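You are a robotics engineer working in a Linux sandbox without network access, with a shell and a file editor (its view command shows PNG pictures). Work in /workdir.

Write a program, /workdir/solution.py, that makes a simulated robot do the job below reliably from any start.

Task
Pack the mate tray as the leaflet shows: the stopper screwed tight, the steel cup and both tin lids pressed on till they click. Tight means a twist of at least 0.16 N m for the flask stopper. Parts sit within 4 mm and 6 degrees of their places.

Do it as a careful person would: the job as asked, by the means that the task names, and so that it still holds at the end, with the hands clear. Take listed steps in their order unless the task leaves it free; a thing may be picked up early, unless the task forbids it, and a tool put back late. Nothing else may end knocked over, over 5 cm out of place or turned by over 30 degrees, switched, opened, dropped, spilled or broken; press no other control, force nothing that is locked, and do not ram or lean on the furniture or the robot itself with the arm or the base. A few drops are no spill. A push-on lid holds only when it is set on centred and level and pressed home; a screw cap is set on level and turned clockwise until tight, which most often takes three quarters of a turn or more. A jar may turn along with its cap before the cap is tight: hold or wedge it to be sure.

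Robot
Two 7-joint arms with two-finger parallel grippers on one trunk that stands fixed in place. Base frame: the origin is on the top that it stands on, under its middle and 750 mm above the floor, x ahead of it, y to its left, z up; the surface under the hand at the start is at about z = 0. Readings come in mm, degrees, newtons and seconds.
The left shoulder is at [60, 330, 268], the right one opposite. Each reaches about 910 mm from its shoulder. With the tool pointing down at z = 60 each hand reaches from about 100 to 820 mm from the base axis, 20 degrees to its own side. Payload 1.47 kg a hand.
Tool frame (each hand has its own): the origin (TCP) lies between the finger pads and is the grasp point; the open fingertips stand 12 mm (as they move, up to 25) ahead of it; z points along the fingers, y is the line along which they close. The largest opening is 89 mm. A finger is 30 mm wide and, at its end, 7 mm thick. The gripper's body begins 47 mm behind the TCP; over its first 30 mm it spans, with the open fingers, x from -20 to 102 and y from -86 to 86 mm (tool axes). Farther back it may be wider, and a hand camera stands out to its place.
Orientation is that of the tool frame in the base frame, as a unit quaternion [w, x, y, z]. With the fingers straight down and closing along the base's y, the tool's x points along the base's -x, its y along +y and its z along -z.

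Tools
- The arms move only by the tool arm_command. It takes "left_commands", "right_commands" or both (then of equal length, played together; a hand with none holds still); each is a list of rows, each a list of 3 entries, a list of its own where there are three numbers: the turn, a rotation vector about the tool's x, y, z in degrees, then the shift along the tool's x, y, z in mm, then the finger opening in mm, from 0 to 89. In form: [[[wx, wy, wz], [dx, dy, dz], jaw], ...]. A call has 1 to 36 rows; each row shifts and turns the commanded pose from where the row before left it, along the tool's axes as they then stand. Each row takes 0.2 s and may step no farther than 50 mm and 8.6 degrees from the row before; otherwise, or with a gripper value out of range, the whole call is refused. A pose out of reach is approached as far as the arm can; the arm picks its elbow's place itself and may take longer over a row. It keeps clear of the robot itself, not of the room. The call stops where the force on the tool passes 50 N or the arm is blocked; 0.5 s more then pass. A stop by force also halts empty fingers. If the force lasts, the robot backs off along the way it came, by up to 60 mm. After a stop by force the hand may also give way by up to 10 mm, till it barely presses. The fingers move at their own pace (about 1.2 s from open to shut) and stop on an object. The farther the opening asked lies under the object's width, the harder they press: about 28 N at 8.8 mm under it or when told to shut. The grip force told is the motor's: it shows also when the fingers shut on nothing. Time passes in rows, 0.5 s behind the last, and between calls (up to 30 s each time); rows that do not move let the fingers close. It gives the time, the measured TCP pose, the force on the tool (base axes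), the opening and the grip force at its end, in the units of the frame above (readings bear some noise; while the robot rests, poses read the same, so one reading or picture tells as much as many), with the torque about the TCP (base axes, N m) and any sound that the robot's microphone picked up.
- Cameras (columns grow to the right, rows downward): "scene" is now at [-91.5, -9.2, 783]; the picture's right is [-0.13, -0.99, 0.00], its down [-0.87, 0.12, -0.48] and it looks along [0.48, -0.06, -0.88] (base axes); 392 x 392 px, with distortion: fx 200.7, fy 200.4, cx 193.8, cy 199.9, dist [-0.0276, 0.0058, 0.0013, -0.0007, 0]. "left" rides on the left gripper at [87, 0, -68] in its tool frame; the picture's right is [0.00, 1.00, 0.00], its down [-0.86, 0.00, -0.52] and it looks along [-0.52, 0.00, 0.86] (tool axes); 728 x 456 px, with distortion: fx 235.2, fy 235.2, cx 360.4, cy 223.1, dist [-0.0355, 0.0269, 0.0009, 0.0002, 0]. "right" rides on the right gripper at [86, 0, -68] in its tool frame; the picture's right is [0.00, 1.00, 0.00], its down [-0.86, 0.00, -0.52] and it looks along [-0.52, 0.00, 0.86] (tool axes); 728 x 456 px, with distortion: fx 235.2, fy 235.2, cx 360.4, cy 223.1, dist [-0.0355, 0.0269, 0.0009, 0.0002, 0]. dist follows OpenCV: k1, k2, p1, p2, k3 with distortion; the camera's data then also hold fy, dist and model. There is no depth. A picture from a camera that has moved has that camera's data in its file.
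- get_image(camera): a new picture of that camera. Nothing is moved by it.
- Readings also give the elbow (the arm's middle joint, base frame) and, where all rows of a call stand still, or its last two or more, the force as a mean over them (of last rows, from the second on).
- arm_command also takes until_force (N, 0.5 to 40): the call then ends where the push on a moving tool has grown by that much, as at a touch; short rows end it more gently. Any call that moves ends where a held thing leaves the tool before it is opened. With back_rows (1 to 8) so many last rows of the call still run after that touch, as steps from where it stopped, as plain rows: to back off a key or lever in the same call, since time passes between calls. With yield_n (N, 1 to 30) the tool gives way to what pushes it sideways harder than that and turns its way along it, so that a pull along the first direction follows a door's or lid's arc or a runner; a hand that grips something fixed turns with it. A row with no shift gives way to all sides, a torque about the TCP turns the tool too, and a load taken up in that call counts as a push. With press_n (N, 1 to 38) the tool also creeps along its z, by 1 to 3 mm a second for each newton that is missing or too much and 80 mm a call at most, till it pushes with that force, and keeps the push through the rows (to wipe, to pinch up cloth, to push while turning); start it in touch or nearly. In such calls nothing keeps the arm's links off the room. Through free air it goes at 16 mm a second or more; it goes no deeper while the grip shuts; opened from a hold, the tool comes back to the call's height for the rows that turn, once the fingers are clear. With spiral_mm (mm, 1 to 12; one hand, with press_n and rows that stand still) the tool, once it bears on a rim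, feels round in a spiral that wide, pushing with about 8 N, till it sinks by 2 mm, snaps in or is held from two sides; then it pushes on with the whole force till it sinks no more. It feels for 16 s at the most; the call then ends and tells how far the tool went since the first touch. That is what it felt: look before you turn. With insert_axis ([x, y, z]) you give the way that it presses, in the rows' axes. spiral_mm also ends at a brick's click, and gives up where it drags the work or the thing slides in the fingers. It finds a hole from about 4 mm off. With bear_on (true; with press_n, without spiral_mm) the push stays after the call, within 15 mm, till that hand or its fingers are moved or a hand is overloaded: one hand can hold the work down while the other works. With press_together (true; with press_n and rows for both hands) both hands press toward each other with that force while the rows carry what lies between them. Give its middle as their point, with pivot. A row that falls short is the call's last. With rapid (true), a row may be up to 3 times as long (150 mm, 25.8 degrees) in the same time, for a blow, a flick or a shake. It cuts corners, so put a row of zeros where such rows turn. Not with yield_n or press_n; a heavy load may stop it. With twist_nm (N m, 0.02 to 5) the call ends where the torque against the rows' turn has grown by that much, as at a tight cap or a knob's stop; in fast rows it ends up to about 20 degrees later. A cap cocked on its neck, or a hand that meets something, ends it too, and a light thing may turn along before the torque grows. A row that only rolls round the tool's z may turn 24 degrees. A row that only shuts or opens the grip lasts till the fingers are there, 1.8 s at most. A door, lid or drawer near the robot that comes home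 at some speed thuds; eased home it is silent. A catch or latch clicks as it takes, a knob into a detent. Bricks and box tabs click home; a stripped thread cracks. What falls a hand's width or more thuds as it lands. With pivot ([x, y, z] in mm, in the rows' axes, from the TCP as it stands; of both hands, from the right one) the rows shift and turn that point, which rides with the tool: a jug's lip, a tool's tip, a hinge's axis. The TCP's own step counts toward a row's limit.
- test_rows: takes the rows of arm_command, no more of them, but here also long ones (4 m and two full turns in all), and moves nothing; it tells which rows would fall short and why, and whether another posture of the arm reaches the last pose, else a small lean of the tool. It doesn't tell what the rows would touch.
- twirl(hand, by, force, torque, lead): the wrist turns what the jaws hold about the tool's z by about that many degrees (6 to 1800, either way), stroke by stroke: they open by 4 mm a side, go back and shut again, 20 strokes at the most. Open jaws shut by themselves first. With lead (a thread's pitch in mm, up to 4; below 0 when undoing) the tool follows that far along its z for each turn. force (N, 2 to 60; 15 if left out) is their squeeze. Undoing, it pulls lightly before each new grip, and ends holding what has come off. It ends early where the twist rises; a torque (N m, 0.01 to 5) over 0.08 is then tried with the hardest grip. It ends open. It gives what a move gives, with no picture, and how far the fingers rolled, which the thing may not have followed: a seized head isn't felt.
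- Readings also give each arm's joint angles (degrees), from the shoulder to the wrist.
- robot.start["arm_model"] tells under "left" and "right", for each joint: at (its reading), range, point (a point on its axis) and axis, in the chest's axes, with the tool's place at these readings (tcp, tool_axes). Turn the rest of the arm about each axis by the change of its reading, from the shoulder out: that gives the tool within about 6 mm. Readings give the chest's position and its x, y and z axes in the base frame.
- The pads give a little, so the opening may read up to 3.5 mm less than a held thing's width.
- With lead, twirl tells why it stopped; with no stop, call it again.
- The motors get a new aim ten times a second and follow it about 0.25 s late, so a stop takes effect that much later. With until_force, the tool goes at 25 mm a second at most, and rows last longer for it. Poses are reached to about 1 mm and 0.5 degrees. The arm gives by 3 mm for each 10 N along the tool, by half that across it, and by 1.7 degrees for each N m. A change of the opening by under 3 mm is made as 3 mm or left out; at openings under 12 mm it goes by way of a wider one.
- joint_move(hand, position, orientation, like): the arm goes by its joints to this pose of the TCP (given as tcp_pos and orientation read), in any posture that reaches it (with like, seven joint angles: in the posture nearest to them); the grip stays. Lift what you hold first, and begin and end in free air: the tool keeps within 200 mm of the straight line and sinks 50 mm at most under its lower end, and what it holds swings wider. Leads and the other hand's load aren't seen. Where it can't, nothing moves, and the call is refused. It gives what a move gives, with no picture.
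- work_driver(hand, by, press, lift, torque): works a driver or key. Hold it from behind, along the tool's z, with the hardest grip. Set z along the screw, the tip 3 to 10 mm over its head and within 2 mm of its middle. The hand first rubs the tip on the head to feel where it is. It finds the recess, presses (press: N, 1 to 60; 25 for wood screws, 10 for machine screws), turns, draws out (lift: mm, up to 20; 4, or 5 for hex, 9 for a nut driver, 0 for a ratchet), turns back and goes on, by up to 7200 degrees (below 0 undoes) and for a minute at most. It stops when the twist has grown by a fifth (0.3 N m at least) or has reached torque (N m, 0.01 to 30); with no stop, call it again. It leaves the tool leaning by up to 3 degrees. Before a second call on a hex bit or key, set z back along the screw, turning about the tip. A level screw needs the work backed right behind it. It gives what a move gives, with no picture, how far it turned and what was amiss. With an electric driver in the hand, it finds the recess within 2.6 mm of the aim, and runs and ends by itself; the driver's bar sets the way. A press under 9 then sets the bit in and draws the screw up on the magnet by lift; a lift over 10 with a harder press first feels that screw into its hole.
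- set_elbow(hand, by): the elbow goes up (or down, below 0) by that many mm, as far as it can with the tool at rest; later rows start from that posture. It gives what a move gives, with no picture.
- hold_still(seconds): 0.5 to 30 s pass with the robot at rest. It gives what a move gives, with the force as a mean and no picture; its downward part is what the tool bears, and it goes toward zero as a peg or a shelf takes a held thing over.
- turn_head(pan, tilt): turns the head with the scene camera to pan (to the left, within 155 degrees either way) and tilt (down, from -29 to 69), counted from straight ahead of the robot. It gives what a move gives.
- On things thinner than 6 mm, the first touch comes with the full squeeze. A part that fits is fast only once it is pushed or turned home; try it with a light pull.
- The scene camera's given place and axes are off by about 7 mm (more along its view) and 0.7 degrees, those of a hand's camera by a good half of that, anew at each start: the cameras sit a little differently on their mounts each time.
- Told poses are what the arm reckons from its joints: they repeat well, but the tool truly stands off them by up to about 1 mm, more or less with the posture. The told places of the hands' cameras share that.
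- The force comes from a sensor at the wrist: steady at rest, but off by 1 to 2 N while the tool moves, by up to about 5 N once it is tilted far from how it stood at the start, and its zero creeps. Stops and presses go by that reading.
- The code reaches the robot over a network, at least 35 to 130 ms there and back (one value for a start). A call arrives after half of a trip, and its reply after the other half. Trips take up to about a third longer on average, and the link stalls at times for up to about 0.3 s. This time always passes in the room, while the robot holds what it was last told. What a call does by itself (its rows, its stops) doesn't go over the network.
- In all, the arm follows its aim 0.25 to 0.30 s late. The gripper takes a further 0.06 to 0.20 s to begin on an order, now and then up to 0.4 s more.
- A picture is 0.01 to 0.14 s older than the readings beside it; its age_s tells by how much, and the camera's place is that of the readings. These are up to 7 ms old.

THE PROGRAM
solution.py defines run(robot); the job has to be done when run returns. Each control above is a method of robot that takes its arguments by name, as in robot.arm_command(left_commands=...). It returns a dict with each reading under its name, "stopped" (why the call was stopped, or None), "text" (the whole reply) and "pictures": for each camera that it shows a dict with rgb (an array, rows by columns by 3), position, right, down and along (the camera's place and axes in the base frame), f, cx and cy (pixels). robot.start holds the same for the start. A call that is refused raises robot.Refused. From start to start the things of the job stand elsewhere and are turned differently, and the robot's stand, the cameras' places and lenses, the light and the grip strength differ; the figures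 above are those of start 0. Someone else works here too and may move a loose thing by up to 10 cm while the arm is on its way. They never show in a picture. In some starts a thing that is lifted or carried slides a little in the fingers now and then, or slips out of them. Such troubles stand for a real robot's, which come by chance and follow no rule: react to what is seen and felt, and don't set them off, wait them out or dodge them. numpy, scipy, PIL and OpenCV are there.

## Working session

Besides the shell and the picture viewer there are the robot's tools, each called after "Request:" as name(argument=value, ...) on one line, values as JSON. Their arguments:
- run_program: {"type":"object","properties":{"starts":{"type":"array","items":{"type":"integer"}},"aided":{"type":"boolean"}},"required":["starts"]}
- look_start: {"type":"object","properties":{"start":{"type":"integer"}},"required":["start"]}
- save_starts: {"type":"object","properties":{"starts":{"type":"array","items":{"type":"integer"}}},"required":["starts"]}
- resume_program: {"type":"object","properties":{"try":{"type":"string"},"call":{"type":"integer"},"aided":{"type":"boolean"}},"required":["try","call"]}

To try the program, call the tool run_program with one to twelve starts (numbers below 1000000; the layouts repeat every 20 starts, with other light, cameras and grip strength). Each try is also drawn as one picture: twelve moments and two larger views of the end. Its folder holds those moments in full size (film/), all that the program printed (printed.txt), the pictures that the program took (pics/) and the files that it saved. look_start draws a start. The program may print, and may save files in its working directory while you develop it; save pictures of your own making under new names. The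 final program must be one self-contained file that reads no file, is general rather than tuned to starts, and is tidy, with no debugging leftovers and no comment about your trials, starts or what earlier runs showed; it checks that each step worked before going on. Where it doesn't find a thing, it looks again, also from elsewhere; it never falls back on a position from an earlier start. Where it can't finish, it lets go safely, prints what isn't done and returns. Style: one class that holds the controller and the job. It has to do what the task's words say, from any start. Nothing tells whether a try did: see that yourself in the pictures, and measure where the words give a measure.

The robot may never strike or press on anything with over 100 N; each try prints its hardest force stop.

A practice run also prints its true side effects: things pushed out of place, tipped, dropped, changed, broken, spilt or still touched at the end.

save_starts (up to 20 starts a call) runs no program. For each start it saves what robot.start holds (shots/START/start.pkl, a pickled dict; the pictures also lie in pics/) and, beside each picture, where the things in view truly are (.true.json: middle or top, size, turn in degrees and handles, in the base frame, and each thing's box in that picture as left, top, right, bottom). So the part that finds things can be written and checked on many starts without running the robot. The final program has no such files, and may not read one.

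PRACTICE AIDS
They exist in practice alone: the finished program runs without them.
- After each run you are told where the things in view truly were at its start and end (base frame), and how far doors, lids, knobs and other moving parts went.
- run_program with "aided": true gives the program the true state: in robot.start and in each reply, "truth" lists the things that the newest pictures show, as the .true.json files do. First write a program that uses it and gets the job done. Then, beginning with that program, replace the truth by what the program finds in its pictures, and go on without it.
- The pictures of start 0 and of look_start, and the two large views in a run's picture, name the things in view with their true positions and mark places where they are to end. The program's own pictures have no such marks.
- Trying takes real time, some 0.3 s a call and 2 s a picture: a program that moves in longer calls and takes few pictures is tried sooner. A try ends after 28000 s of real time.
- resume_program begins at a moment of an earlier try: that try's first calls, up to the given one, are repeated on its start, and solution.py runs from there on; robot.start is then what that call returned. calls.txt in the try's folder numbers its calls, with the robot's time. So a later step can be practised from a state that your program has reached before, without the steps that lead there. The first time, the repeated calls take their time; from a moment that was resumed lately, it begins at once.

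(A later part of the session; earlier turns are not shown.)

View /workdir/runs/002_start1/pics/000_scene.png

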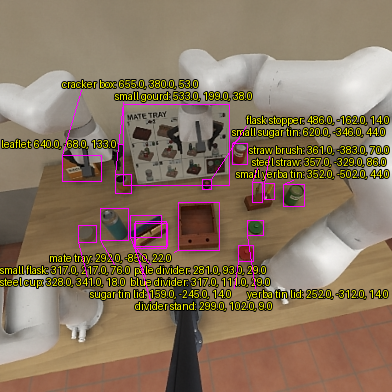

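View /workdir/runs/002_start1/pics/000_right.png

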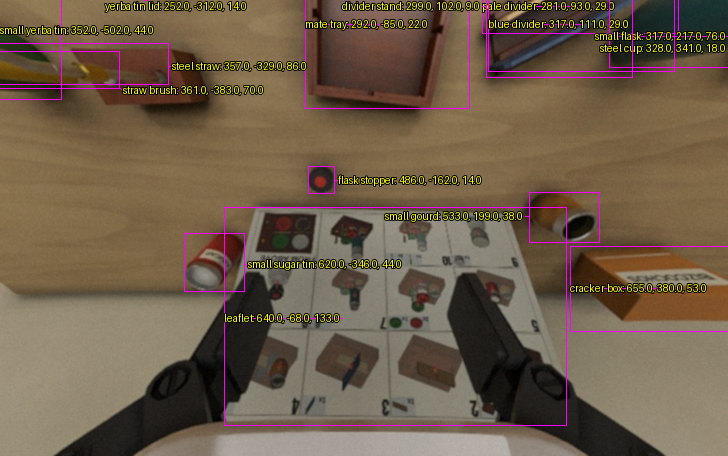

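```bash
cd /workdir; mkdir -p tools v; cat > tools/truth.py <<'E'
import json,glob
def truth(s):
    T={}
    for f in sorted(glob.glob(f'/workdir/shots/{s}/pics/*.true.json')):
        for t in json.load(open(f))['things']: T[t['name']]=t
    return T
E
python3 -c "
import sys; sys.path.insert(0,'tools')
from truth import truth
names=set()
for s in range(20): names|=set(truth(s))
for n in sorted(names):
    print(n)
    for s in range(20):
        t=truth(s).get(n)
        print('   ',s, t and (t['centre'],t['size'],t['yaw'],t['tilt'], {k:v for k,v in t.items() if k not in ('name','centre','size','yaw','tilt','box','foot_top_z')}))
"
python3 -c "
import cv2,numpy as np
ims=[cv2.resize(cv2.imread(f'shots/{s}/pics/000_scene.png')[60:330,20:372],None,fx=1.4,fy=1.4,interpolation=cv2.INTER_CUBIC) for s in range(20)]
cv2.imwrite('v/scenes.png',np.vstack([np.hstack(ims[i*4:i*4+4]) for i in range(5)]))
"
```

```text
blue divider
    0 ([207.0, 145.0, 29.0], [132.0, 4.0, 46.0], -84.0, 0, {})
    1 ([317.0, 111.0, 29.0], [132.0, 4.0, 46.0], -64.0, 0, {})
    2 ([383.0, 205.0, 29.0], [132.0, 4.0, 46.0], -97.0, 0, {})
    3 ([275.0, 45.0, 29.0], [132.0, 4.0, 46.0], -67.0, 0, {})
    4 ([395.0, 314.0, 29.0], [132.0, 4.0, 46.0], -65.0, 0, {})
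    5 ([159.0, 202.0, 29.0], [132.0, 4.0, 46.0], -105.0, 0, {})
    6 ([128.0, 26.0, 29.0], [132.0, 4.0, 46.0], -103.0, 0, {})
    7 ([330.0, 56.0, 29.0], [132.0, 4.0, 46.0], -84.0, 0, {})
    8 ([249.0, 260.0, 29.0], [132.0, 4.0, 46.0], -79.0, 0, {})
    9 ([108.0, -137.0, 29.0], [132.0, 4.0, 46.0], -124.0, 0, {})
    10 ([262.0, 86.0, 29.0], [132.0, 4.0, 46.0], -96.0, 0, {})
    11 ([281.0, 115.0, 29.0], [132.0, 4.0, 46.0], -103.0, 0, {})
    12 ([325.0, 219.0, 29.0], [132.0, 4.0, 46.0], -53.0, 0, {})
    13 ([286.0, 131.0, 29.0], [132.0, 4.0, 46.0], -91.0, 0, {})
    14 ([221.0, 82.0, 29.0], [132.0, 4.0, 46.0], -92.0, 0, {})
    15 ([205.0, 173.0, 29.0], [132.0, 4.0, 46.0], -93.0, 0, {})
    16 ([208.0, 231.0, 29.0], [132.0, 4.0, 46.0], -122.0, 0, {})
    17 ([403.0, 110.0, 29.0], [132.0, 4.0, 46.0], -86.0, 0, {})
    18 ([266.0, 146.0, 29.0], [132.0, 4.0, 46.0], -96.0, 0, {})
    19 ([282.0, 297.0, 29.0], [132.0, 4.0, 46.0], -89.0, 0, {})
cracker box
    0 None
    1 ([655.0, 380.0, 53.0], [130.0, 60.0, 105.0], -83.0, 0, {})
    2 None
    3 None
    4 ([655.0, 530.0, 53.0], [130.0, 60.0, 105.0], -83.0, 0, {})
    5 ([605.0, 480.0, 53.0], [130.0, 60.0, 105.0], -83.0, 0, {})
    6 ([605.0, 330.0, 53.0], [130.0, 60.0, 105.0], -83.0, 0, {})
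    7 ([655.0, 330.0, 53.0], [130.0, 60.0, 105.0], -83.0, 0, {})
    8 None
    9 ([605.0, 180.0, 53.0], [130.0, 60.0, 105.0], -83.0, 0, {})
    10 ([655.0, 330.0, 53.0], [130.0, 60.0, 105.0], -83.0, 0, {})
    11 ([605.0, 380.0, 53.0], [130.0, 60.0, 105.0], -83.0, 0, {})
    12 ([655.0, 530.0, 53.0], [130.0, 60.0, 105.0], -83.0, 0, {})
    13 None
    14 ([655.0, 430.0, 53.0], [130.0, 60.0, 105.0], -83.0, 0, {})
    15 ([655.0, 530.0, 53.0], [130.0, 60.0, 105.0], -83.0, 0, {})
    16 ([605.0, 480.0, 53.0], [130.0, 60.0, 105.0], -83.0, 0, {})
    17 None
    18 None
    19 None
divider stand
    0 ([188.0, 143.0, 9.0], [110.0, 68.0, 17.0], -84.0, 0, {})
    1 ([299.0, 102.0, 9.0], [110.0, 68.0, 17.0], -64.0, 0, {})
    2 ([363.0, 207.0, 9.0], [110.0, 68.0, 17.0], -97.0, 0, {})
    3 ([257.0, 37.0, 9.0], [110.0, 68.0, 17.0], -67.0, 0, {})
    4 ([377.0, 306.0, 9.0], [110.0, 68.0, 17.0], -65.0, 0, {})
    5 None
    6 None
    7 ([310.0, 54.0, 9.0], [110.0, 68.0, 17.0], -84.0, 0, {})
    8 ([229.0, 256.0, 9.0], [110.0, 68.0, 17.0], -79.0, 0, {})
    9 None
    10 ([243.0, 88.0, 9.0], [110.0, 68.0, 17.0], -96.0, 0, {})
    11 None
    12 None
    13 ([266.0, 131.0, 9.0], [110.0, 68.0, 17.0], -91.0, 0, {})
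    14 None
    15 None
    16 None
    17 ([383.0, 109.0, 9.0], [110.0, 68.0, 17.0], -86.0, 0, {})
    18 ([246.0, 148.0, 9.0], [110.0, 68.0, 17.0], -96.0, 0, {})
    19 ([262.0, 297.0, 9.0], [110.0, 68.0, 17.0], -89.0, 0, {})
drilled block
    0 ([358.0, -227.0, 20.0], [100.0, 50.0, 40.0], -95.0, 0, {})
    1 None
    2 ([363.0, -307.0, 20.0], [100.0, 50.0, 40.0], -73.0, 0, {})
    3 ([425.0, -473.0, 20.0], [100.0, 50.0, 40.0], -77.0, 0, {})
    4 None
    5 ([410.0, -209.0, 20.0], [100.0, 50.0, 40.0], -113.0, 0, {})
    6 ([414.0, -402.0, 20.0], [100.0, 50.0, 40.0], -72.0, 0, {})
    7 ([496.0, -412.0, 20.0], [100.0, 50.0, 40.0], -93.0, 0, {})
    8 ([452.0, -159.0, 20.0], [100.0, 50.0, 40.0], -100.0, 0, {})
    9 ([358.0, -473.0, 20.0], [100.0, 50.0, 40.0], -121.0, 0, {})
    10 ([328.0, -356.0, 20.0], [100.0, 50.0, 40.0], -83.0, 0, {})
    11 ([365.0, -308.0, 20.0], [100.0, 50.0, 40.0], -110.0, 0, {})
    12 ([460.0, -169.0, 20.0], [100.0, 50.0, 40.0], -78.0, 0, {})
    13 ([471.0, -331.0, 20.0], [100.0, 50.0, 40.0], -92.0, 0, {})
    14 ([468.0, -260.0, 20.0], [100.0, 50.0, 40.0], -75.0, 0, {})
    15 ([399.0, -217.0, 20.0], [100.0, 50.0, 40.0], -88.0, 0, {})
    16 ([391.0, -265.0, 20.0], [100.0, 50.0, 40.0], -53.0, 0, {})
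    17 ([401.0, -364.0, 20.0], [100.0, 50.0, 40.0], -72.0, 0, {})
    18 ([442.0, -260.0, 20.0], [100.0, 50.0, 40.0], -75.0, 0, {})
    19 ([455.0, -257.0, 20.0], [100.0, 50.0, 40.0], -88.0, 0, {})
flask stopper
    0 ([388.0, 130.0, 14.0], [38.0, 38.0, 28.0], 39.0, 0, {})
    1 ([486.0, -162.0, 14.0], [38.0, 38.0, 28.0], -158.0, 0, {})
    2 ([202.0, -7.0, 14.0], [38.0, 38.0, 28.0], -60.0, 0, {})
    3 ([443.0, -51.0, 14.0], [38.0, 38.0, 28.0], 0.0, 0, {})
    4 ([259.0, 286.0, 14.0], [38.0, 38.0, 28.0], -170.0, 0, {})
    5 ([410.0, 285.0, 14.0], [38.0, 38.0, 28.0], 103.0, 0, {})
    6 ([162.0, -182.0, 14.0], [38.0, 38.0, 28.0], -128.0, 0, {})
    7 ([459.0, -105.0, 14.0], [38.0, 38.0, 28.0], 124.0, 0, {})
    8 ([170.0, -24.0, 14.0], [38.0, 38.0, 28.0], -30.0, 0, {})
    9 ([412.0, -237.0, 14.0], [38.0, 38.0, 28.0], 126.0, 0, {})
    10 ([489.0, -180.0, 14.0], [38.0, 38.0, 28.0], 101.0, 0, {})
    11 ([211.0, 260.0, 14.0], [38.0, 38.0, 28.0], -126.0, 0, {})
    12 ([218.0, 80.0, 14.0], [38.0, 38.0, 28.0], -153.0, 0, {})
    13 ([237.0, -225.0, 14.0], [38.0, 38.0, 28.0], 23.0, 0, {})
    14 ([249.0, 189.0, 14.0], [38.0, 38.0, 28.0], 7.0, 0, {})
    15 ([101.0, 35.0, 14.0], [38.0, 38.0, 28.0], 180.0, 0, {})
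    16 ([433.0, 134.0, 14.0], [38.0, 38.0, 28.0], -157.0, 0, {})
    17 ([460.0, -111.0, 14.0], [38.0, 38.0, 28.0], 104.0, 0, {})
    18 ([338.0, 17.0, 14.0], [38.0, 38.0, 28.0], 44.0, 0, {})
    19 ([476.0, 323.0, 14.0], [38.0, 38.0, 28.0], -55.0, 0, {})
leaflet
    0 ([639.0, -50.0, 133.0], [420.0, 193.0, 265.0], -90.0, 0, {})
    1 ([640.0, -68.0, 133.0], [420.0, 193.0, 265.0], -91.0, 0, {})
    2 ([638.0, -86.0, 133.0], [420.0, 193.0, 265.0], -90.0, 0, {})
    3 ([639.0, -150.0, 133.0], [420.0, 193.0, 265.0], -90.0, 0, {})
    4 ([639.0, 50.0, 133.0], [420.0, 193.0, 265.0], -90.0, 0, {})
    5 ([589.0, 0.0, 133.0], [420.0, 193.0, 265.0], -90.0, 0, {})
    6 ([583.0, -137.0, 133.0], [420.0, 193.0, 265.0], -91.0, 0, {})
    7 ([643.0, -153.0, 133.0], [420.0, 193.0, 265.0], -92.0, 0, {})
    8 ([639.0, 50.0, 133.0], [420.0, 193.0, 265.0], -90.0, 0, {})
    9 ([588.0, -276.0, 133.0], [420.0, 193.0, 265.0], -91.0, 0, {})
    10 None
    11 ([568.0, -131.0, 133.0], [420.0, 193.0, 265.0], -84.0, 0, {})
    12 ([638.0, 10.0, 133.0], [420.0, 193.0, 265.0], -88.0, 0, {})
    13 ([649.0, -75.0, 133.0], [420.0, 193.0, 265.0], -90.0, 0, {})
    14 ([633.0, -34.0, 133.0], [420.0, 193.0, 265.0], -93.0, 0, {})
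    15 ([597.0, 69.0, 133.0], [420.0, 193.0, 265.0], -85.0, 0, {})
    16 ([592.0, -12.0, 133.0], [420.0, 193.0, 265.0], -88.0, 0, {})
    17 ([632.0, -157.0, 133.0], [420.0, 193.0, 265.0], -87.0, 0, {})
    18 ([610.0, -74.0, 133.0], [420.0, 193.0, 265.0], -93.0, 0, {})
    19 ([598.0, 28.0, 133.0], [420.0, 193.0, 265.0], -90.0, 0, {})
mate tray
    0 ([220.0, -62.0, 22.0], [176.0, 144.0, 44.0], -94.0, 0, {})
    1 ([292.0, -85.0, 22.0], [176.0, 144.0, 44.0], 175.0, 0, {})
    2 ([348.0, -82.0, 22.0], [176.0, 144.0, 44.0], -91.0, 0, {})
    3 ([274.0, -239.0, 22.0], [176.0, 144.0, 44.0], 168.0, 0, {})
    4 ([331.0, 52.0, 22.0], [176.0, 144.0, 44.0], -94.0, 0, {})
    5 ([286.0, -5.0, 22.0], [176.0, 144.0, 44.0], -83.0, 0, {})
    6 ([317.0, -234.0, 22.0], [176.0, 144.0, 44.0], -96.0, 0, {})
    7 ([246.0, -171.0, 22.0], [176.0, 144.0, 44.0], 29.0, 0, {})
    8 ([412.0, 178.0, 22.0], [176.0, 144.0, 44.0], -96.0, 0, {})
    9 ([271.0, -276.0, 22.0], [176.0, 144.0, 44.0], 2.0, 0, {})
    10 ([339.0, -163.0, 22.0], [176.0, 144.0, 44.0], -92.0, 0, {})
    11 ([235.0, -101.0, 22.0], [176.0, 144.0, 44.0], 90.0, 0, {})
    12 ([367.0, 24.0, 22.0], [176.0, 144.0, 44.0], 10.0, 0, {})
    13 ([338.0, -82.0, 22.0], [176.0, 144.0, 44.0], -87.0, 0, {})
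    14 ([432.0, 118.0, 22.0], [176.0, 144.0, 44.0], 89.0, 0, {})
    15 ([353.0, 16.0, 22.0], [176.0, 144.0, 44.0], -72.0, 0, {})
    16 ([297.0, 11.0, 22.0], [176.0, 144.0, 44.0], 99.0, 0, {})
    17 ([239.0, -189.0, 22.0], [176.0, 144.0, 44.0], -25.0, 0, {})
    18 ([179.0, -59.0, 22.0], [176.0, 144.0, 44.0], 85.0, 0, {})
    19 ([349.0, -53.0, 22.0], [176.0, 144.0, 44.0], 78.0, 0, {})
pale divider
    0 ([168.0, 141.0, 29.0], [132.0, 4.0, 46.0], -84.0, 0, {})
    1 ([281.0, 93.0, 29.0], [132.0, 4.0, 46.0], -64.0, 0, {})
    2 ([343.0, 210.0, 29.0], [132.0, 4.0, 46.0], -97.0, 0, {})
    3 ([238.0, 29.0, 29.0], [132.0, 4.0, 46.0], -67.0, 0, {})
    4 ([359.0, 298.0, 29.0], [132.0, 4.0, 46.0], -65.0, 0, {})
    5 ([120.0, 212.0, 29.0], [132.0, 4.0, 46.0], -105.0, 0, {})
    6 ([88.0, 35.0, 29.0], [132.0, 4.0, 46.0], -103.0, 0, {})
    7 ([290.0, 51.0, 29.0], [132.0, 4.0, 46.0], -84.0, 0, {})
    8 ([209.0, 252.0, 29.0], [132.0, 4.0, 46.0], -79.0, 0, {})
    9 ([75.0, -115.0, 29.0], [132.0, 4.0, 46.0], -124.0, 0, {})
    10 ([223.0, 90.0, 29.0], [132.0, 4.0, 46.0], -96.0, 0, {})
    11 ([241.0, 124.0, 29.0], [132.0, 4.0, 46.0], -103.0, 0, {})
    12 ([293.0, 195.0, 29.0], [132.0, 4.0, 46.0], -53.0, 0, {})
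    13 ([246.0, 132.0, 29.0], [132.0, 4.0, 46.0], -91.0, 0, {})
    14 ([181.0, 83.0, 29.0], [132.0, 4.0, 46.0], -92.0, 0, {})
    15 ([165.0, 175.0, 29.0], [132.0, 4.0, 46.0], -93.0, 0, {})
    16 ([174.0, 252.0, 29.0], [132.0, 4.0, 46.0], -122.0, 0, {})
    17 ([363.0, 108.0, 29.0], [132.0, 4.0, 46.0], -86.0, 0, {})
    18 ([227.0, 150.0, 29.0], [132.0, 4.0, 46.0], -96.0, 0, {})
    19 ([242.0, 297.0, 29.0], [132.0, 4.0, 46.0], -89.0, 0, {})
small flask
    0 ([417.0, 255.0, 76.0], [58.0, 58.0, 152.0], 68.0, 0, {})
    1 ([317.0, 217.0, 76.0], [58.0, 58.0, 152.0], -2.0, 0, {})
    2 ([383.0, 81.0, 76.0], [58.0, 58.0, 152.0], -75.0, 0, {})
    3 ([391.0, 152.0, 76.0], [58.0, 58.0, 152.0], -127.0, 0, {})
    4 ([177.0, 274.0, 76.0], [58.0, 58.0, 152.0], -79.0, 0, {})
    5 ([318.0, 214.0, 76.0], [58.0, 58.0, 152.0], -76.0, 0, {})
    6 ([260.0, -83.0, 76.0], [58.0, 58.0, 152.0], -150.0, 0, {})
    7 ([534.0, 157.0, 76.0], [58.0, 58.0, 152.0], -94.0, 0, {})
    8 ([478.0, 9.0, 76.0], [58.0, 58.0, 152.0], -18.0, 0, {})
    9 ([331.0, -129.0, 76.0], [58.0, 58.0, 152.0], 129.0, 0, {})
    10 ([354.0, 99.0, 76.0], [58.0, 58.0, 152.0], 94.0, 0, {})
    11 ([394.0, 197.0, 76.0], [58.0, 58.0, 152.0], 166.0, 0, {})
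    12 ([210.0, 366.0, 76.0], [58.0, 58.0, 152.0], -91.0, 0, {})
    13 ([131.0, -121.0, 76.0], [58.0, 58.0, 152.0], 143.0, 0, {})
    14 ([345.0, 258.0, 76.0], [58.0, 58.0, 152.0], -100.0, 0, {})
    15 ([513.0, 391.0, 76.0], [58.0, 58.0, 152.0], 56.0, 0, {})
    16 ([395.0, 282.0, 76.0], [58.0, 58.0, 152.0], -127.0, 0, {})
    17 ([112.0, -27.0, 76.0], [58.0, 58.0, 152.0], 11.0, 0, {})
    18 ([591.0, 223.0, 76.0], [58.0, 58.0, 152.0], -140.0, 0, {})
    19 ([355.0, 248.0, 76.0], [58.0, 58.0, 152.0], -39.0, 0, {})
small gourd
    0 ([236.0, 299.0, 38.0], [58.0, 58.0, 76.0], 117.0, 0, {})
    1 ([533.0, 199.0, 38.0], [58.0, 58.0, 76.0], 34.0, 0, {})
    2 ([486.0, 78.0, 38.0], [58.0, 58.0, 76.0], -116.0, 0, {})
    3 ([139.0, 60.0, 38.0], [58.0, 58.0, 76.0], 138.0, 0, {})
    4 ([484.0, 207.0, 38.0], [58.0, 58.0, 76.0], 12.0, 0, {})
    5 ([304.0, 353.0, 38.0], [58.0, 58.0, 76.0], 44.0, 0, {})
    6 ([388.0, 159.0, 38.0], [58.0, 58.0, 76.0], 50.0, 0, {})
    7 ([310.0, 210.0, 38.0], [58.0, 58.0, 76.0], -136.0, 0, {})
    8 ([427.0, 481.0, 38.0], [58.0, 58.0, 76.0], -130.0, 0, {})
    9 ([289.0, 1.0, 38.0], [58.0, 58.0, 76.0], -48.0, 0, {})
    10 ([238.0, 214.0, 38.0], [58.0, 58.0, 76.0], -73.0, 0, {})
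    11 ([297.0, 279.0, 38.0], [58.0, 58.0, 76.0], 17.0, 0, {})
    12 ([466.0, 235.0, 38.0], [58.0, 58.0, 76.0], -40.0, 0, {})
    13 ([374.0, 288.0, 38.0], [58.0, 58.0, 76.0], 12.0, 0, {})
    14 ([204.0, 351.0, 38.0], [58.0, 58.0, 76.0], -150.0, 0, {})
    15 ([307.0, 393.0, 38.0], [58.0, 58.0, 76.0], 3.0, 0, {})
    16 ([94.0, 102.0, 38.0], [58.0, 58.0, 76.0], -29.0, 0, {})
    17 ([107.0, 121.0, 38.0], [58.0, 58.0, 76.0], 60.0, 0, {})
    18 ([405.0, 278.0, 38.0], [58.0, 58.0, 76.0], -155.0, 0, {})
    19 ([541.0, 441.0, 38.0], [58.0, 58.0, 76.0], 123.0, 0, {})
small sugar tin
    0 ([408.0, -495.0, 44.0], [57.0, 57.0, 88.0], -64.0, 0, {})
    1 ([620.0, -346.0, 44.0], [57.0, 57.0, 88.0], 45.0, 0, {})
    2 ([184.0, -148.0, 44.0], [57.0, 57.0, 88.0], -102.0, 0, {})
    3 ([165.0, -412.0, 44.0], [57.0, 57.0, 88.0], 13.0, 0, {})
    4 ([488.0, 51.0, 44.0], [57.0, 57.0, 88.0], -58.0, 0, {})
    5 ([279.0, -379.0, 44.0], [57.0, 57.0, 88.0], -166.0, 0, {})
    6 ([261.0, -388.0, 44.0], [57.0, 57.0, 88.0], 90.0, 0, {})
    7 ([359.0, -464.0, 44.0], [57.0, 57.0, 88.0], 151.0, 0, {})
    8 ([356.0, -293.0, 44.0], [57.0, 57.0, 88.0], 51.0, 0, {})
    9 ([245.0, -478.0, 44.0], [57.0, 57.0, 88.0], -14.0, 0, {})
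    10 ([179.0, -139.0, 44.0], [57.0, 57.0, 88.0], -140.0, 0, {})
    11 ([156.0, -276.0, 44.0], [57.0, 57.0, 88.0], -21.0, 0, {})
    12 ([320.0, -134.0, 44.0], [57.0, 57.0, 88.0], 83.0, 0, {})
    13 ([507.0, -481.0, 44.0], [57.0, 57.0, 88.0], 35.0, 0, {})
    14 ([294.0, -461.0, 44.0], [57.0, 57.0, 88.0], -71.0, 0, {})
    15 ([275.0, -144.0, 44.0], [57.0, 57.0, 88.0], 173.0, 0, {})
    16 ([226.0, -267.0, 44.0], [57.0, 57.0, 88.0], 107.0, 0, {})
    17 ([297.0, -547.0, 44.0], [57.0, 57.0, 88.0], 130.0, 0, {})
    18 ([348.0, -293.0, 44.0], [57.0, 57.0, 88.0], 121.0, 0, {})
    19 ([295.0, -214.0, 44.0], [57.0, 57.0, 88.0], -19.0, 0, {})
small yerba tin
    0 ([472.0, -152.0, 44.0], [57.0, 57.0, 88.0], 26.0, 0, {})
    1 ([352.0, -502.0, 44.0], [57.0, 57.0, 88.0], 80.0, 0, {})
    2 ([465.0, -233.0, 44.0], [57.0, 57.0, 88.0], 1.0, 0, {})
    3 ([470.0, -163.0, 44.0], [57.0, 57.0, 88.0], 28.0, 0, {})
    4 ([246.0, -125.0, 44.0], [57.0, 57.0, 88.0], -77.0, 0, {})
    5 ([437.0, 12.0, 44.0], [57.0, 57.0, 88.0], -117.0, 0, {})
    6 ([461.0, -503.0, 44.0], [57.0, 57.0, 88.0], -93.0, 0, {})
    7 ([373.0, -550.0, 44.0], [57.0, 57.0, 88.0], -89.0, 0, {})
    8 ([255.0, 79.0, 44.0], [57.0, 57.0, 88.0], 3.0, 0, {})
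    9 ([420.0, -322.0, 44.0], [57.0, 57.0, 88.0], 21.0, 0, {})
    10 ([475.0, -283.0, 44.0], [57.0, 57.0, 88.0], 30.0, 0, {})
    11 ([307.0, -449.0, 44.0], [57.0, 57.0, 88.0], -96.0, 0, {})
    12 ([426.0, -274.0, 44.0], [57.0, 57.0, 88.0], -173.0, 0, {})
    13 ([480.0, -223.0, 44.0], [57.0, 57.0, 88.0], 32.0, 0, {})
    14 ([323.0, -216.0, 44.0], [57.0, 57.0, 88.0], 61.0, 0, {})
    15 ([171.0, -79.0, 44.0], [57.0, 57.0, 88.0], 50.0, 0, {})
    16 ([148.0, -103.0, 44.0], [57.0, 57.0, 88.0], 4.0, 0, {})
    17 ([152.0, -430.0, 44.0], [57.0, 57.0, 88.0], 120.0, 0, {})
    18 ([191.0, -370.0, 44.0], [57.0, 57.0, 88.0], -174.0, 0, {})
    19 ([177.0, 100.0, 44.0], [57.0, 57.0, 88.0], -167.0, 0, {})
steel cup
    0 ([443.0, 5.0, 18.0], [55.0, 55.0, 35.0], -22.0, 0, {})
    1 ([328.0, 341.0, 18.0], [55.0, 55.0, 35.0], 136.0, 0, {})
    2 ([337.0, 334.0, 18.0], [55.0, 55.0, 35.0], -112.0, 0, {})
    3 ([309.0, 254.0, 18.0], [55.0, 55.0, 35.0], 153.0, 0, {})
    4 ([180.0, 144.0, 18.0], [55.0, 55.0, 35.0], 52.0, 0, {})
    5 ([418.0, 187.0, 18.0], [55.0, 55.0, 35.0], 40.0, 0, {})
    6 ([350.0, 33.0, 18.0], [55.0, 55.0, 35.0], 58.0, 0, {})
    7 ([422.0, -306.0, 18.0], [55.0, 55.0, 35.0], -174.0, 0, {})
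    8 ([344.0, 332.0, 18.0], [55.0, 55.0, 35.0], -123.0, 0, {})
    9 ([487.0, -2.0, 18.0], [55.0, 55.0, 35.0], 82.0, 0, {})
    10 ([418.0, -22.0, 18.0], [55.0, 55.0, 35.0], 14.0, 0, {})
    11 ([361.0, 48.0, 18.0], [55.0, 55.0, 35.0], -149.0, 0, {})
    12 ([581.0, 298.0, 18.0], [55.0, 55.0, 35.0], -118.0, 0, {})
    13 ([541.0, 254.0, 18.0], [55.0, 55.0, 35.0], -88.0, 0, {})
    14 ([339.0, -31.0, 18.0], [55.0, 55.0, 35.0], 16.0, 0, {})
    15 ([321.0, 237.0, 18.0], [55.0, 55.0, 35.0], 52.0, 0, {})
    16 ([281.0, 455.0, 18.0], [55.0, 55.0, 35.0], 70.0, 0, {})
    17 ([532.0, 189.0, 18.0], [55.0, 55.0, 35.0], 77.0, 0, {})
    18 ([403.0, -99.0, 18.0], [55.0, 55.0, 35.0], 75.0, 0, {})
    19 ([81.0, 85.0, 18.0], [55.0, 55.0, 35.0], 101.0, 0, {})
steel straw
    0 ([360.0, -200.0, 86.0], [12.0, 14.0, 159.0], -95.0, 0, {})
    1 ([357.0, -329.0, 86.0], [12.0, 14.0, 159.0], -87.0, 0, {})
    2 ([354.0, -282.0, 86.0], [12.0, 14.0, 159.0], -73.0, 0, {})
    3 ([418.0, -446.0, 86.0], [12.0, 14.0, 159.0], -77.0, 0, {})
    4 ([418.0, -97.0, 86.0], [12.0, 14.0, 159.0], -53.0, 0, {})
    5 ([420.0, -184.0, 86.0], [12.0, 14.0, 159.0], -113.0, 0, {})
    6 ([405.0, -376.0, 86.0], [12.0, 14.0, 159.0], -72.0, 0, {})
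    7 ([497.0, -385.0, 86.0], [12.0, 14.0, 159.0], -93.0, 0, {})
    8 ([456.0, -132.0, 86.0], [12.0, 14.0, 159.0], -100.0, 0, {})
    9 ([371.0, -449.0, 86.0], [12.0, 14.0, 159.0], -121.0, 0, {})
    10 ([324.0, -329.0, 86.0], [12.0, 14.0, 159.0], -83.0, 0, {})
    11 ([373.0, -282.0, 86.0], [12.0, 14.0, 159.0], -110.0, 0, {})
    12 ([454.0, -143.0, 86.0], [12.0, 14.0, 159.0], -78.0, 0, {})
    13 ([471.0, -304.0, 86.0], [12.0, 14.0, 159.0], -92.0, 0, {})
    14 ([460.0, -234.0, 86.0], [12.0, 14.0, 159.0], -75.0, 0, {})
    15 ([397.0, -190.0, 86.0], [12.0, 14.0, 159.0], -88.0, 0, {})
    16 ([374.0, -244.0, 86.0], [12.0, 14.0, 159.0], -53.0, 0, {})
    17 ([391.0, -339.0, 86.0], [12.0, 14.0, 159.0], -72.0, 0, {})
    18 ([434.0, -234.0, 86.0], [12.0, 14.0, 159.0], -75.0, 0, {})
    19 ([453.0, -230.0, 86.0], [12.0, 14.0, 159.0], -88.0, 0, {})
straw brush
    0 ([356.0, -253.0, 70.0], [13.0, 13.0, 128.0], -95.0, 0, {})
    1 ([361.0, -383.0, 70.0], [13.0, 13.0, 128.0], -87.0, 0, {})
    2 ([371.0, -333.0, 70.0], [13.0, 13.0, 128.0], -73.0, 0, {})
    3 ([431.0, -499.0, 70.0], [13.0, 13.0, 128.0], -77.0, 0, {})
    4 ([451.0, -139.0, 70.0], [13.0, 13.0, 128.0], -53.0, 0, {})
    5 ([400.0, -234.0, 70.0], [13.0, 13.0, 128.0], -113.0, 0, {})
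    6 ([423.0, -428.0, 70.0], [13.0, 13.0, 128.0], -72.0, 0, {})
    7 ([495.0, -439.0, 70.0], [13.0, 13.0, 128.0], -93.0, 0, {})
    8 ([448.0, -185.0, 70.0], [13.0, 13.0, 128.0], -100.0, 0, {})
    9 ([345.0, -496.0, 70.0], [13.0, 13.0, 128.0], -121.0, 0, {})
    10 ([331.0, -383.0, 70.0], [13.0, 13.0, 128.0], -83.0, 0, {})
    11 ([356.0, -334.0, 70.0], [13.0, 13.0, 128.0], -110.0, 0, {})
    12 ([466.0, -196.0, 70.0], [13.0, 13.0, 128.0], -78.0, 0, {})
    13 ([470.0, -358.0, 70.0], [13.0, 13.0, 128.0], -92.0, 0, {})
    14 ([475.0, -286.0, 70.0], [13.0, 13.0, 128.0], -75.0, 0, {})
    15 ([399.0, -244.0, 70.0], [13.0, 13.0, 128.0], -88.0, 0, {})
    16 ([408.0, -287.0, 70.0], [13.0, 13.0, 128.0], -53.0, 0, {})
    17 ([409.0, -390.0, 70.0], [13.0, 13.0, 128.0], -72.0, 0, {})
    18 ([448.0, -286.0, 70.0], [13.0, 13.0, 128.0], -75.0, 0, {})
    19 ([456.0, -284.0, 70.0], [13.0, 13.0, 128.0], -88.0, 0, {})
sugar tin lid
    0 ([247.0, -249.0, 14.0], [57.0, 57.0, 27.0], -30.0, 0, {})
    1 ([159.0, -245.0, 14.0], [57.0, 57.0, 27.0], 122.0, 0, {})
    2 ([483.0, -468.0, 14.0], [57.0, 57.0, 27.0], 80.0, 0, {})
    3 ([466.0, -267.0, 14.0], [57.0, 57.0, 27.0], -117.0, 0, {})
    4 ([162.0, -139.0, 14.0], [57.0, 57.0, 27.0], -100.0, 0, {})
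    5 ([259.0, -201.0, 14.0], [57.0, 57.0, 27.0], 108.0, 0, {})
    6 None
    7 None
    8 ([281.0, -168.0, 14.0], [57.0, 57.0, 27.0], -70.0, 0, {})
    9 ([14.0, -445.0, 14.0], [57.0, 57.0, 27.0], -70.0, 0, {})
    10 ([149.0, -395.0, 14.0], [57.0, 57.0, 27.0], -10.0, 0, {})
    11 ([509.0, -423.0, 14.0], [57.0, 57.0, 27.0], 8.0, 0, {})
    12 ([281.0, -237.0, 14.0], [57.0, 57.0, 27.0], -37.0, 0, {})
    13 ([335.0, -385.0, 14.0], [57.0, 57.0, 27.0], -76.0, 0, {})
    14 ([228.0, -119.0, 14.0], [57.0, 57.0, 27.0], -44.0, 0, {})
    15 ([394.0, -336.0, 14.0], [57.0, 57.0, 27.0], 129.0, 0, {})
    16 ([405.0, -154.0, 14.0], [57.0, 57.0, 27.0], -132.0, 0, {})
    17 ([556.0, -513.0, 14.0], [57.0, 57.0, 27.0], -164.0, 0, {})
    18 ([199.0, -263.0, 14.0], [57.0, 57.0, 27.0], 94.0, 0, {})
    19 ([278.0, 105.0, 14.0], [57.0, 57.0, 27.0], 144.0, 0, {})
yerba tin lid
    0 ([467.0, -324.0, 14.0], [57.0, 57.0, 27.0], -89.0, 0, {})
    1 ([252.0, -312.0, 14.0], [57.0, 57.0, 27.0], 174.0, 0, {})
    2 ([223.0, -289.0, 14.0], [57.0, 57.0, 27.0], 174.0, 0, {})
    3 ([353.0, -86.0, 14.0], [57.0, 57.0, 27.0], 96.0, 0, {})
    4 ([149.0, -23.0, 14.0], [57.0, 57.0, 27.0], 104.0, 0, {})
    5 ([146.0, -214.0, 14.0], [57.0, 57.0, 27.0], -141.0, 0, {})
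    6 ([323.0, -556.0, 14.0], [57.0, 57.0, 27.0], 146.0, 0, {})
    7 ([211.0, -356.0, 14.0], [57.0, 57.0, 27.0], 119.0, 0, {})
    8 ([309.0, -84.0, 14.0], [57.0, 57.0, 27.0], -97.0, 0, {})
    9 ([54.0, -648.0, 14.0], [57.0, 57.0, 27.0], 116.0, 0, {})
    10 ([78.0, -107.0, 14.0], [57.0, 57.0, 27.0], -40.0, 0, {})
    11 ([107.0, -7.0, 14.0], [57.0, 57.0, 27.0], -72.0, 0, {})
    12 ([177.0, -167.0, 14.0], [57.0, 57.0, 27.0], 149.0, 0, {})
    13 ([392.0, -224.0, 14.0], [57.0, 57.0, 27.0], -89.0, 0, {})
    14 ([271.0, -343.0, 14.0], [57.0, 57.0, 27.0], -167.0, 0, {})
    15 ([171.0, -255.0, 14.0], [57.0, 57.0, 27.0], -127.0, 0, {})
    16 ([512.0, -351.0, 14.0], [57.0, 57.0, 27.0], 148.0, 0, {})
    17 ([271.0, -384.0, 14.0], [57.0, 57.0, 27.0], -51.0, 0, {})
    18 ([431.0, -463.0, 14.0], [57.0, 57.0, 27.0], 75.0, 0, {})
    19 ([90.0, -118.0, 14.0], [57.0, 57.0, 27.0], 82.0, 0, {})
```

View /workdir/v/scenes.png

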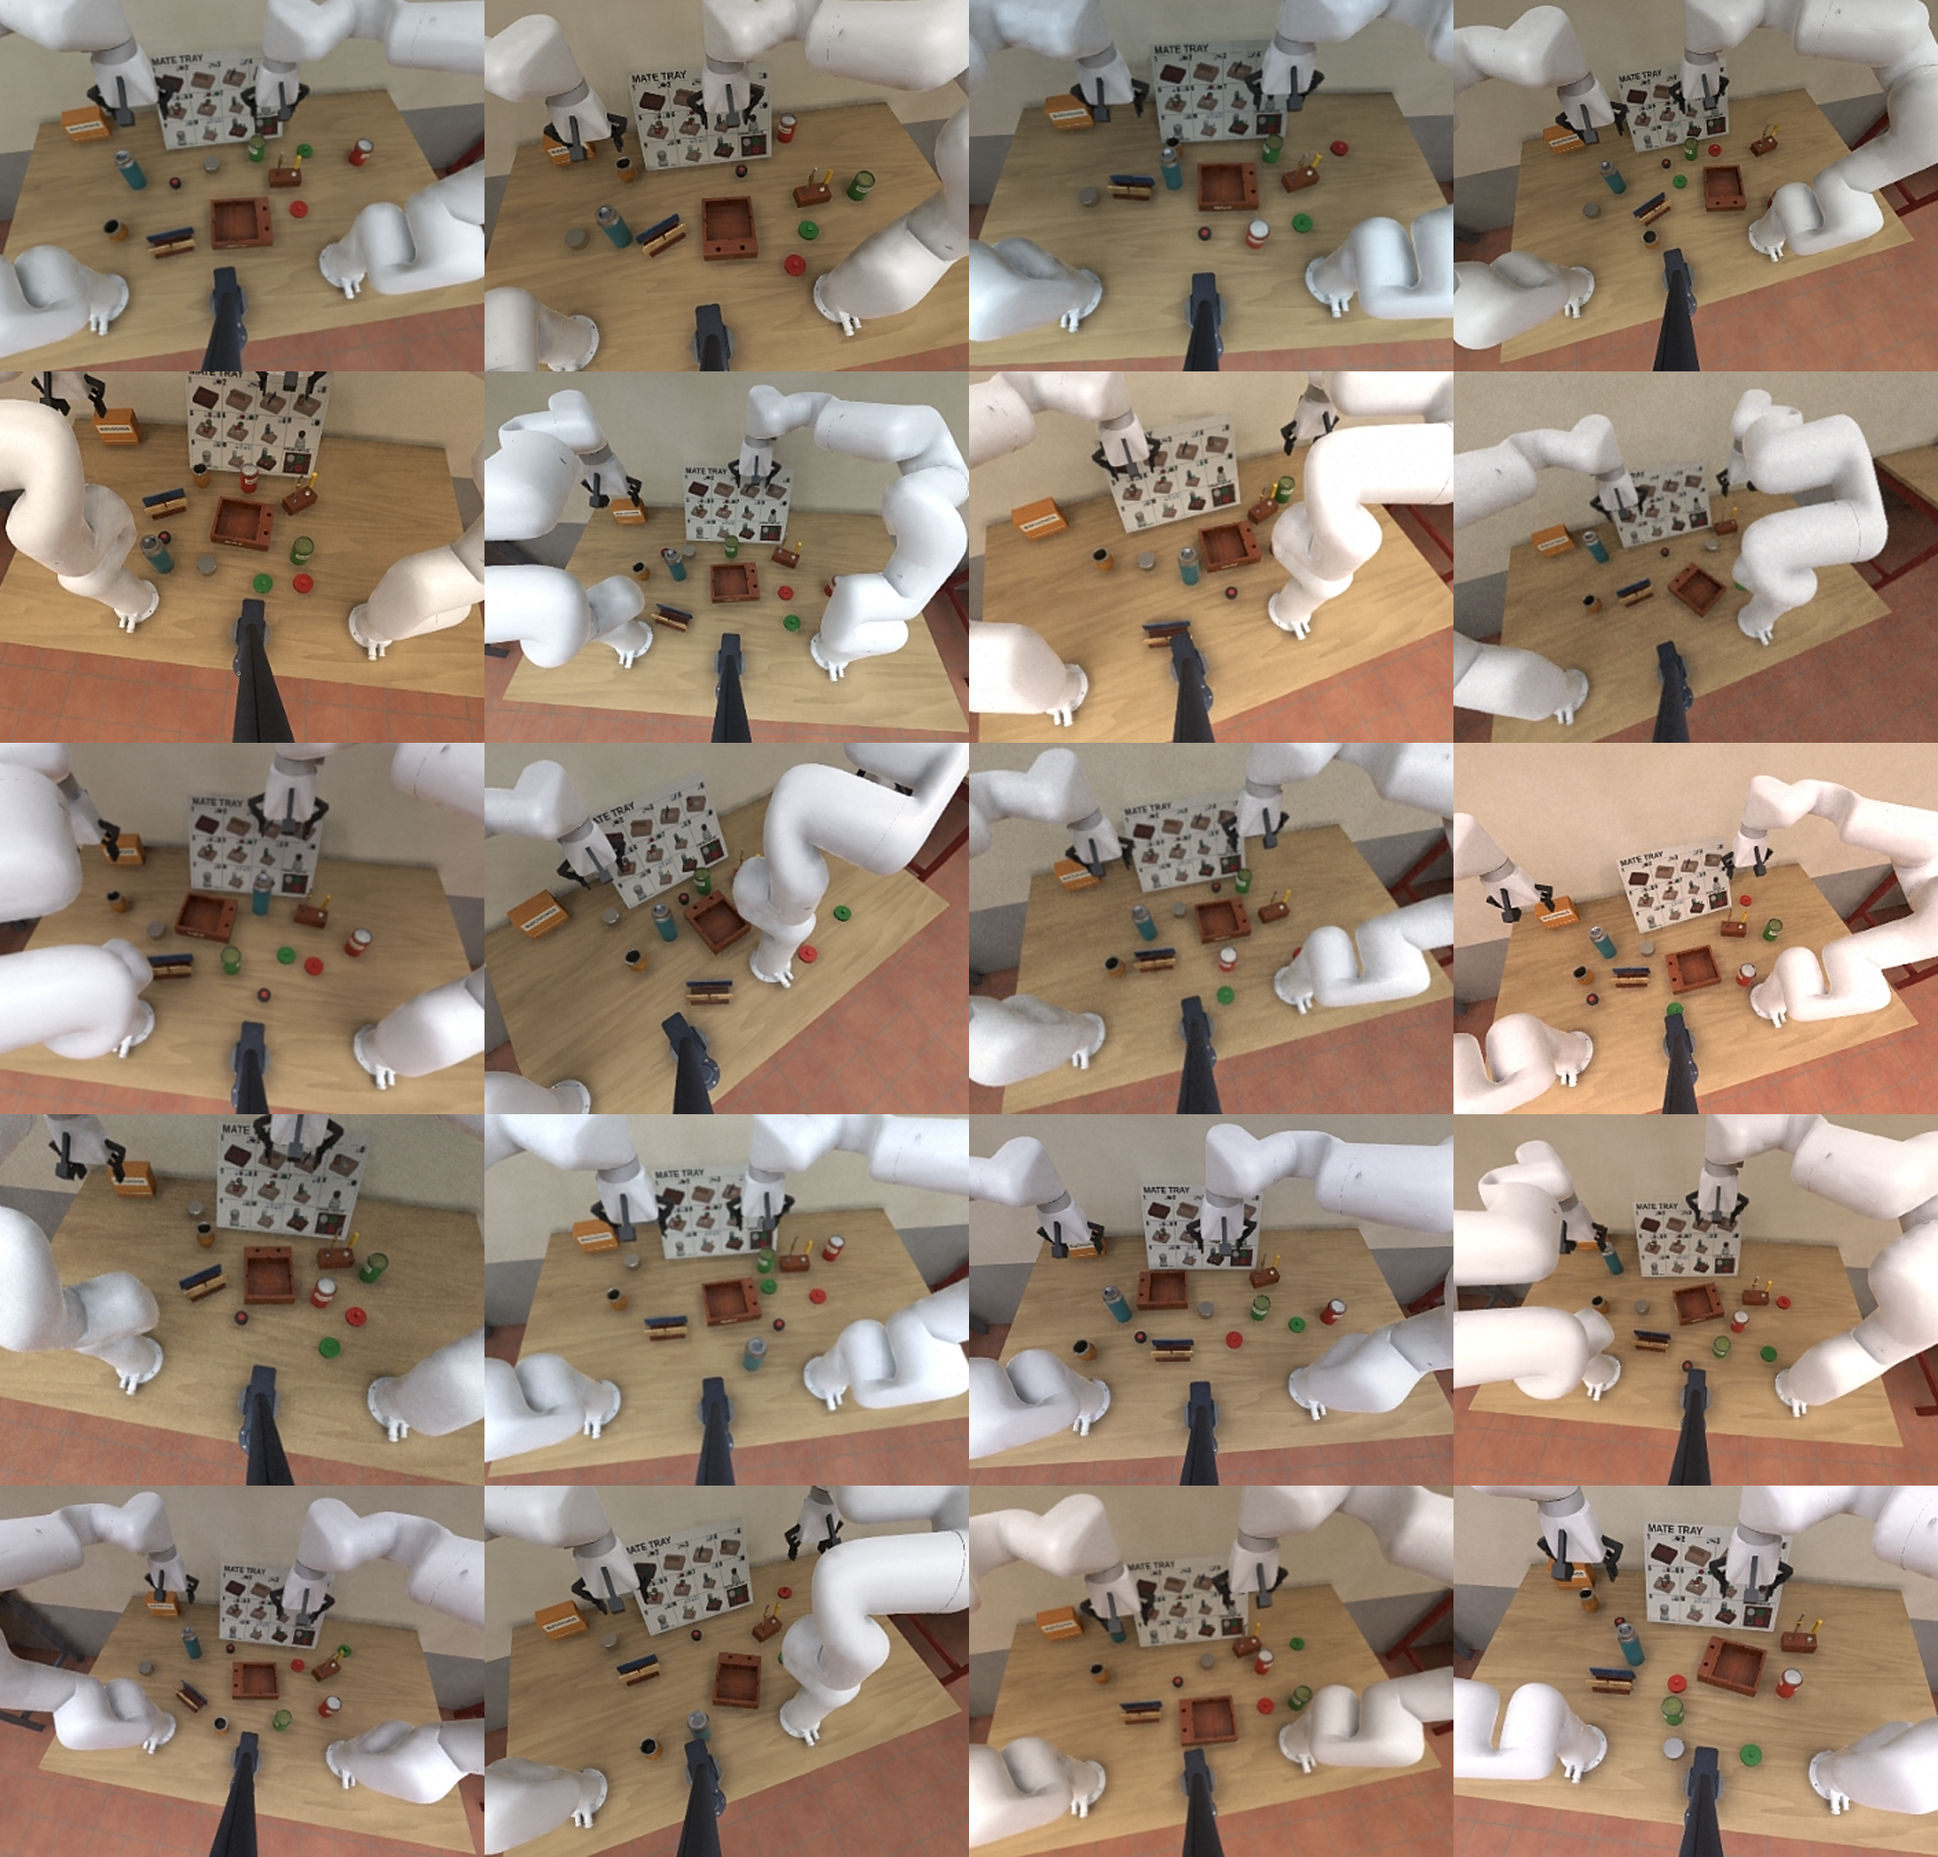

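```bash
cd /workdir; cat > solution.py <<'E'
import numpy as np, os, sys, json, pickle
from scipy.spatial.transform import Rotation as Rot
def q2R(q): return Rot.from_quat([q[1],q[2],q[3],q[0]]).as_matrix()
DOWN=np.array([[-1.,0,0],[0,1,0],[0,0,-1]])
def Rz(a): return Rot.from_euler('z',a,degrees=True).as_matrix()
def Ry(a): return Rot.from_euler('y',a,degrees=True).as_matrix()
class C:
    def __init__(s,robot):
        s.r=robot; s.last=robot.start
    def pose(s,h): return np.array(s.last[h+'_tcp_pos'],float), q2R(s.last[h+'_orientation'])
    def go(s,h,p,R,jaw=89,step=40,**kw):
        p0,R0=s.pose(h); p=np.array(p,float)
        w=Rot.from_matrix(R0.T@R).as_rotvec(degrees=True)
        n=int(max(1,np.ceil(np.linalg.norm(p-p0)/step),np.ceil(np.linalg.norm(w)/8)))
        rows=[];Rc=R0
        for i in range(n):
            rows.append([list(w/n),list(Rc.T@(p-p0)/n),jaw]); Rc=Rc@Rot.from_rotvec(w/n,degrees=True).as_matrix()
        for i in range(0,n,36):
            s.last=s.r.arm_command(**{h+'_commands':rows[i:i+36]},**kw)
        print(h,'err',np.round(s.pose(h)[0]-p,1),s.last['stopped'],list(s.last['pictures']), s.last['time_s'])
    def cam(s,h,c,R):
        s.go(h,np.array(c)-R@np.array([86.5,0,-68]),R)
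        return s.r.get_image(camera=h)
def run(robot):
    print(os.getcwd(), os.listdir('.'), os.path.exists('/workdir/tools'), sys.version, os.cpu_count())
    print([a for a in dir(robot) if not a.startswith('_')])
    print(json.dumps(robot.start.get('truth')))
    c=C(robot)
    T={t['name']:t for t in robot.start['truth']}
    L=np.array(T['leaflet']['centre'])
    c.go('left',[350,400,350],DOWN)
    print(c.last['text'])
    R=Ry(-25)@DOWN
    al=R@np.array([-.52,0,.86])
    for dy,dz,d in [(0,-40,260),(-100,30,150),(100,30,150),(100,-60,150),(-100,-60,150)]:
        tgt=L+np.array([-20+dz*0.55,dy,dz])
        r=c.cam('right',tgt-al*d,R)
    print(r['text'])
    c.go('right',[350,-150,330],DOWN)
    t=np.array(T['mate tray']['centre'])
    c.cam('right',[t[0]-20,t[1],200],DOWN)
E
```

```text
(no output)
```

Request:
run_program(starts=[0], aided=true)

```text
start 0: the program ran to its end; ended at 15 s after 14 calls; force stops 0; side effects: none; picture: runs/003_start0/film.png
truly, at the start (base frame, mm): mate tray middle [220.0, -62.0, 22.0], turned -94.0 degrees; pale divider middle [168.0, 141.0, 29.0], turned -84.0 degrees; blue divider middle [207.0, 145.0, 29.0], turned -84.0 degrees; small gourd middle [236.0, 299.0, 38.0], turned 117.0 degrees; small yerba tin middle [472.0, -152.0, 44.0], turned 26.0 degrees; small sugar tin middle [408.0, -495.0, 44.0], turned -64.0 degrees; small flask middle [417.0, 255.0, 76.0], turned 68.0 degrees; steel straw middle [360.0, -200.0, 86.0], turned -95.0 degrees; straw brush middle [356.0, -253.0, 70.0], turned -95.0 degrees; yerba tin lid middle [467.0, -324.0, 14.0], turned -89.0 degrees; sugar tin lid middle [247.0, -249.0, 14.0], turned -30.0 degrees; flask stopper middle [388.0, 130.0,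 14.0], turned 39.0 degrees; steel cup middle [443.0, 5.0, 18.0], turned -22.0 degrees; drilled block middle [358.0, -227.0, 20.0], turned -95.0 degrees; leaflet middle [639.0, -50.0, 133.0], turned -90.0 degrees; divider stand middle [188.0, 143.0, 9.0], turned -84.0 degrees
truly, at the end (base frame, mm): mate tray middle [220.0, -62.0, 22.0], turned -94.0 degrees; pale divider middle [168.0, 141.0, 29.0], turned -84.0 degrees; blue divider middle [207.0, 145.0, 29.0], turned -84.0 degrees; small gourd middle [236.0, 299.0, 38.0], turned 117.0 degrees; small yerba tin middle [472.0, -152.0, 44.0], turned 26.0 degrees; small sugar tin middle [408.0, -495.0, 44.0], turned -64.0 degrees; small flask middle [417.0, 255.0, 76.0], turned 68.0 degrees; steel straw middle [360.0, -200.0, 86.0], turned -95.0 degrees; straw brush middle [356.0, -253.0, 70.0], turned -95.0 degrees; yerba tin lid middle [467.0, -324.0, 14.0], turned -89.0 degrees; sugar tin lid middle [247.0, -249.0, 14.0], turned -30.0 degrees; flask stopper middle [388.0, 130.0, 14.0], turned 39.0 degrees; steel cup middle [443.0, 5.0, 18.0], turned -22.0 degrees; drilled block middle [358.0, -227.0, 20.0], turned -95.0 degrees; divider stand middle [188.0, 143.0, 9.0], turned -84.0 degrees; leaflet middle [639.0, -50.0, 133.0], turned -90.0 degrees
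}, {"name": "small flask", "centre": [417.0, 255.0, 76.0], "size": [58.0, 58.0, 152.0], "yaw": 68.0, "tilt": 0, "foot_top_z": [0.0, 152.0]}, {"name": "steel straw", "centre": [360.0, -200.0, 86.0], "size": [12.0, 14.0, 159.0], "yaw": -95.0, "tilt": 0, "foot_top_z": [6.0, 165.0]}, {"name": "straw brush", "centre": [356.0, -253.0, 70.0], "size": [13.0, 13.0, 128.0], "yaw": -95.0, "tilt": 0, "foot_top_z": [6.0, 134.0]}, {"name": "yerba tin lid", "centre": [467.0, -324.0, 14.0], "size": [57.0, 57.0, 27.0], "yaw": -89.0, "tilt": 0, "foot_top_z": [0.0, 27.0]}, {"name": "sugar tin lid", "centre": [247.0, -249.0, 14.0], "size": [57.0, 57.0, 27.0], "yaw": -30.0, "tilt": 0, "foot_top_z": [0.0, 27.0]}, {"name": "flask stopper", "centre": [388.0, 130.0, 14.0], "size": [38.0, 38.0, 28.0], "yaw": 39.0, "tilt": 0, "foot_top_z": [0.0, 28.0]}, {"name": "steel cup", "centre": [443.0, 5.0, 18.0], "size": [55.0, 55.0, 35.0], "yaw": -22.0, "tilt": 0, "foot_top_z": [0.0, 35.0]}, {"name": "drilled block", "centre": [358.0, -227.0, 20.0], "size": [100.0, 50.0, 40.0], "yaw": -95.0, "tilt": 0, "foot_top_z": [0.0, 40.0]}, {"name": "leaflet", "centre": [639.0, -50.0, 133.0], "size": [420.0, 193.0, 265.0], "yaw": -90.0, "tilt": 0, "foot_top_z": [0.0, 265.0]}, {"name": "divider stand", "centre": [188.0, 143.0, 9.0], "size": [110.0, 68.0, 17.0], "yaw": -84.0, "tilt": 0, "foot_top_z": [0.0, 17.0]}]
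left err [ 0.  -0.2  0.3] None [] 2.8
time_s: 2.8
left_tcp_pos: [350.0, 399.8, 350.3]
left_orientation: [-0.001, -0.001, 1.0, 0.0]
left_ft_force: [-0.2, -0.1, 0.4]
left_ft_torque: [0.0, -0.04, 0.01]
left_opening: 88.9
left_gripper_force: 0.0
left_joint angles: [47.5, -49.4, -36.8, 125.9, -27.1, 96.5, -161.6]
left_elbow: [-48.9, 495.0, 491.1]
right_tcp_pos: [428.4, -175.4, 250.4]
right_orientation: [0.0, -0.001, 1.0, 0.0]
right_ft_force: [0.0, 0.0, 0.0]
right_ft_torque: [0.0, 0.0, 0.0]
right_opening: 88.9
right_gripper_force: 0.0
right_joint angles: [82.5, -24.8, -52.2, 127.3, -20.7, 69.8, -139.6]
right_elbow: [89.0, -428.0, 547.0]
left joints allow a turn about the tool's z of: [70.0, -360.0]
chest position: [-0.1, -0.0, 268.0]
chest axes: [[1.0, 0.0, 0.0], [0.0, 1.0, 0.0], [0.0, 0.0, 1.0]]
head pan, tilt: [-7.6, 61.3]
right err [-0.1 -0.3 -0.3] None [] 4.1
right err [-0.3  0.3  0.5] None [] 5.8
right err [ 1.7 -1.   1. ] None [] 7.4
right err [-0.3  0.8  0. ] None [] 8.8
right err [-1.  -0.6 -1.6] None [] 10.7
taken
right err [2.  0.7 1.7] None [] 13.0
right err [-2.   0.6  0. ] None [] 14.8
```

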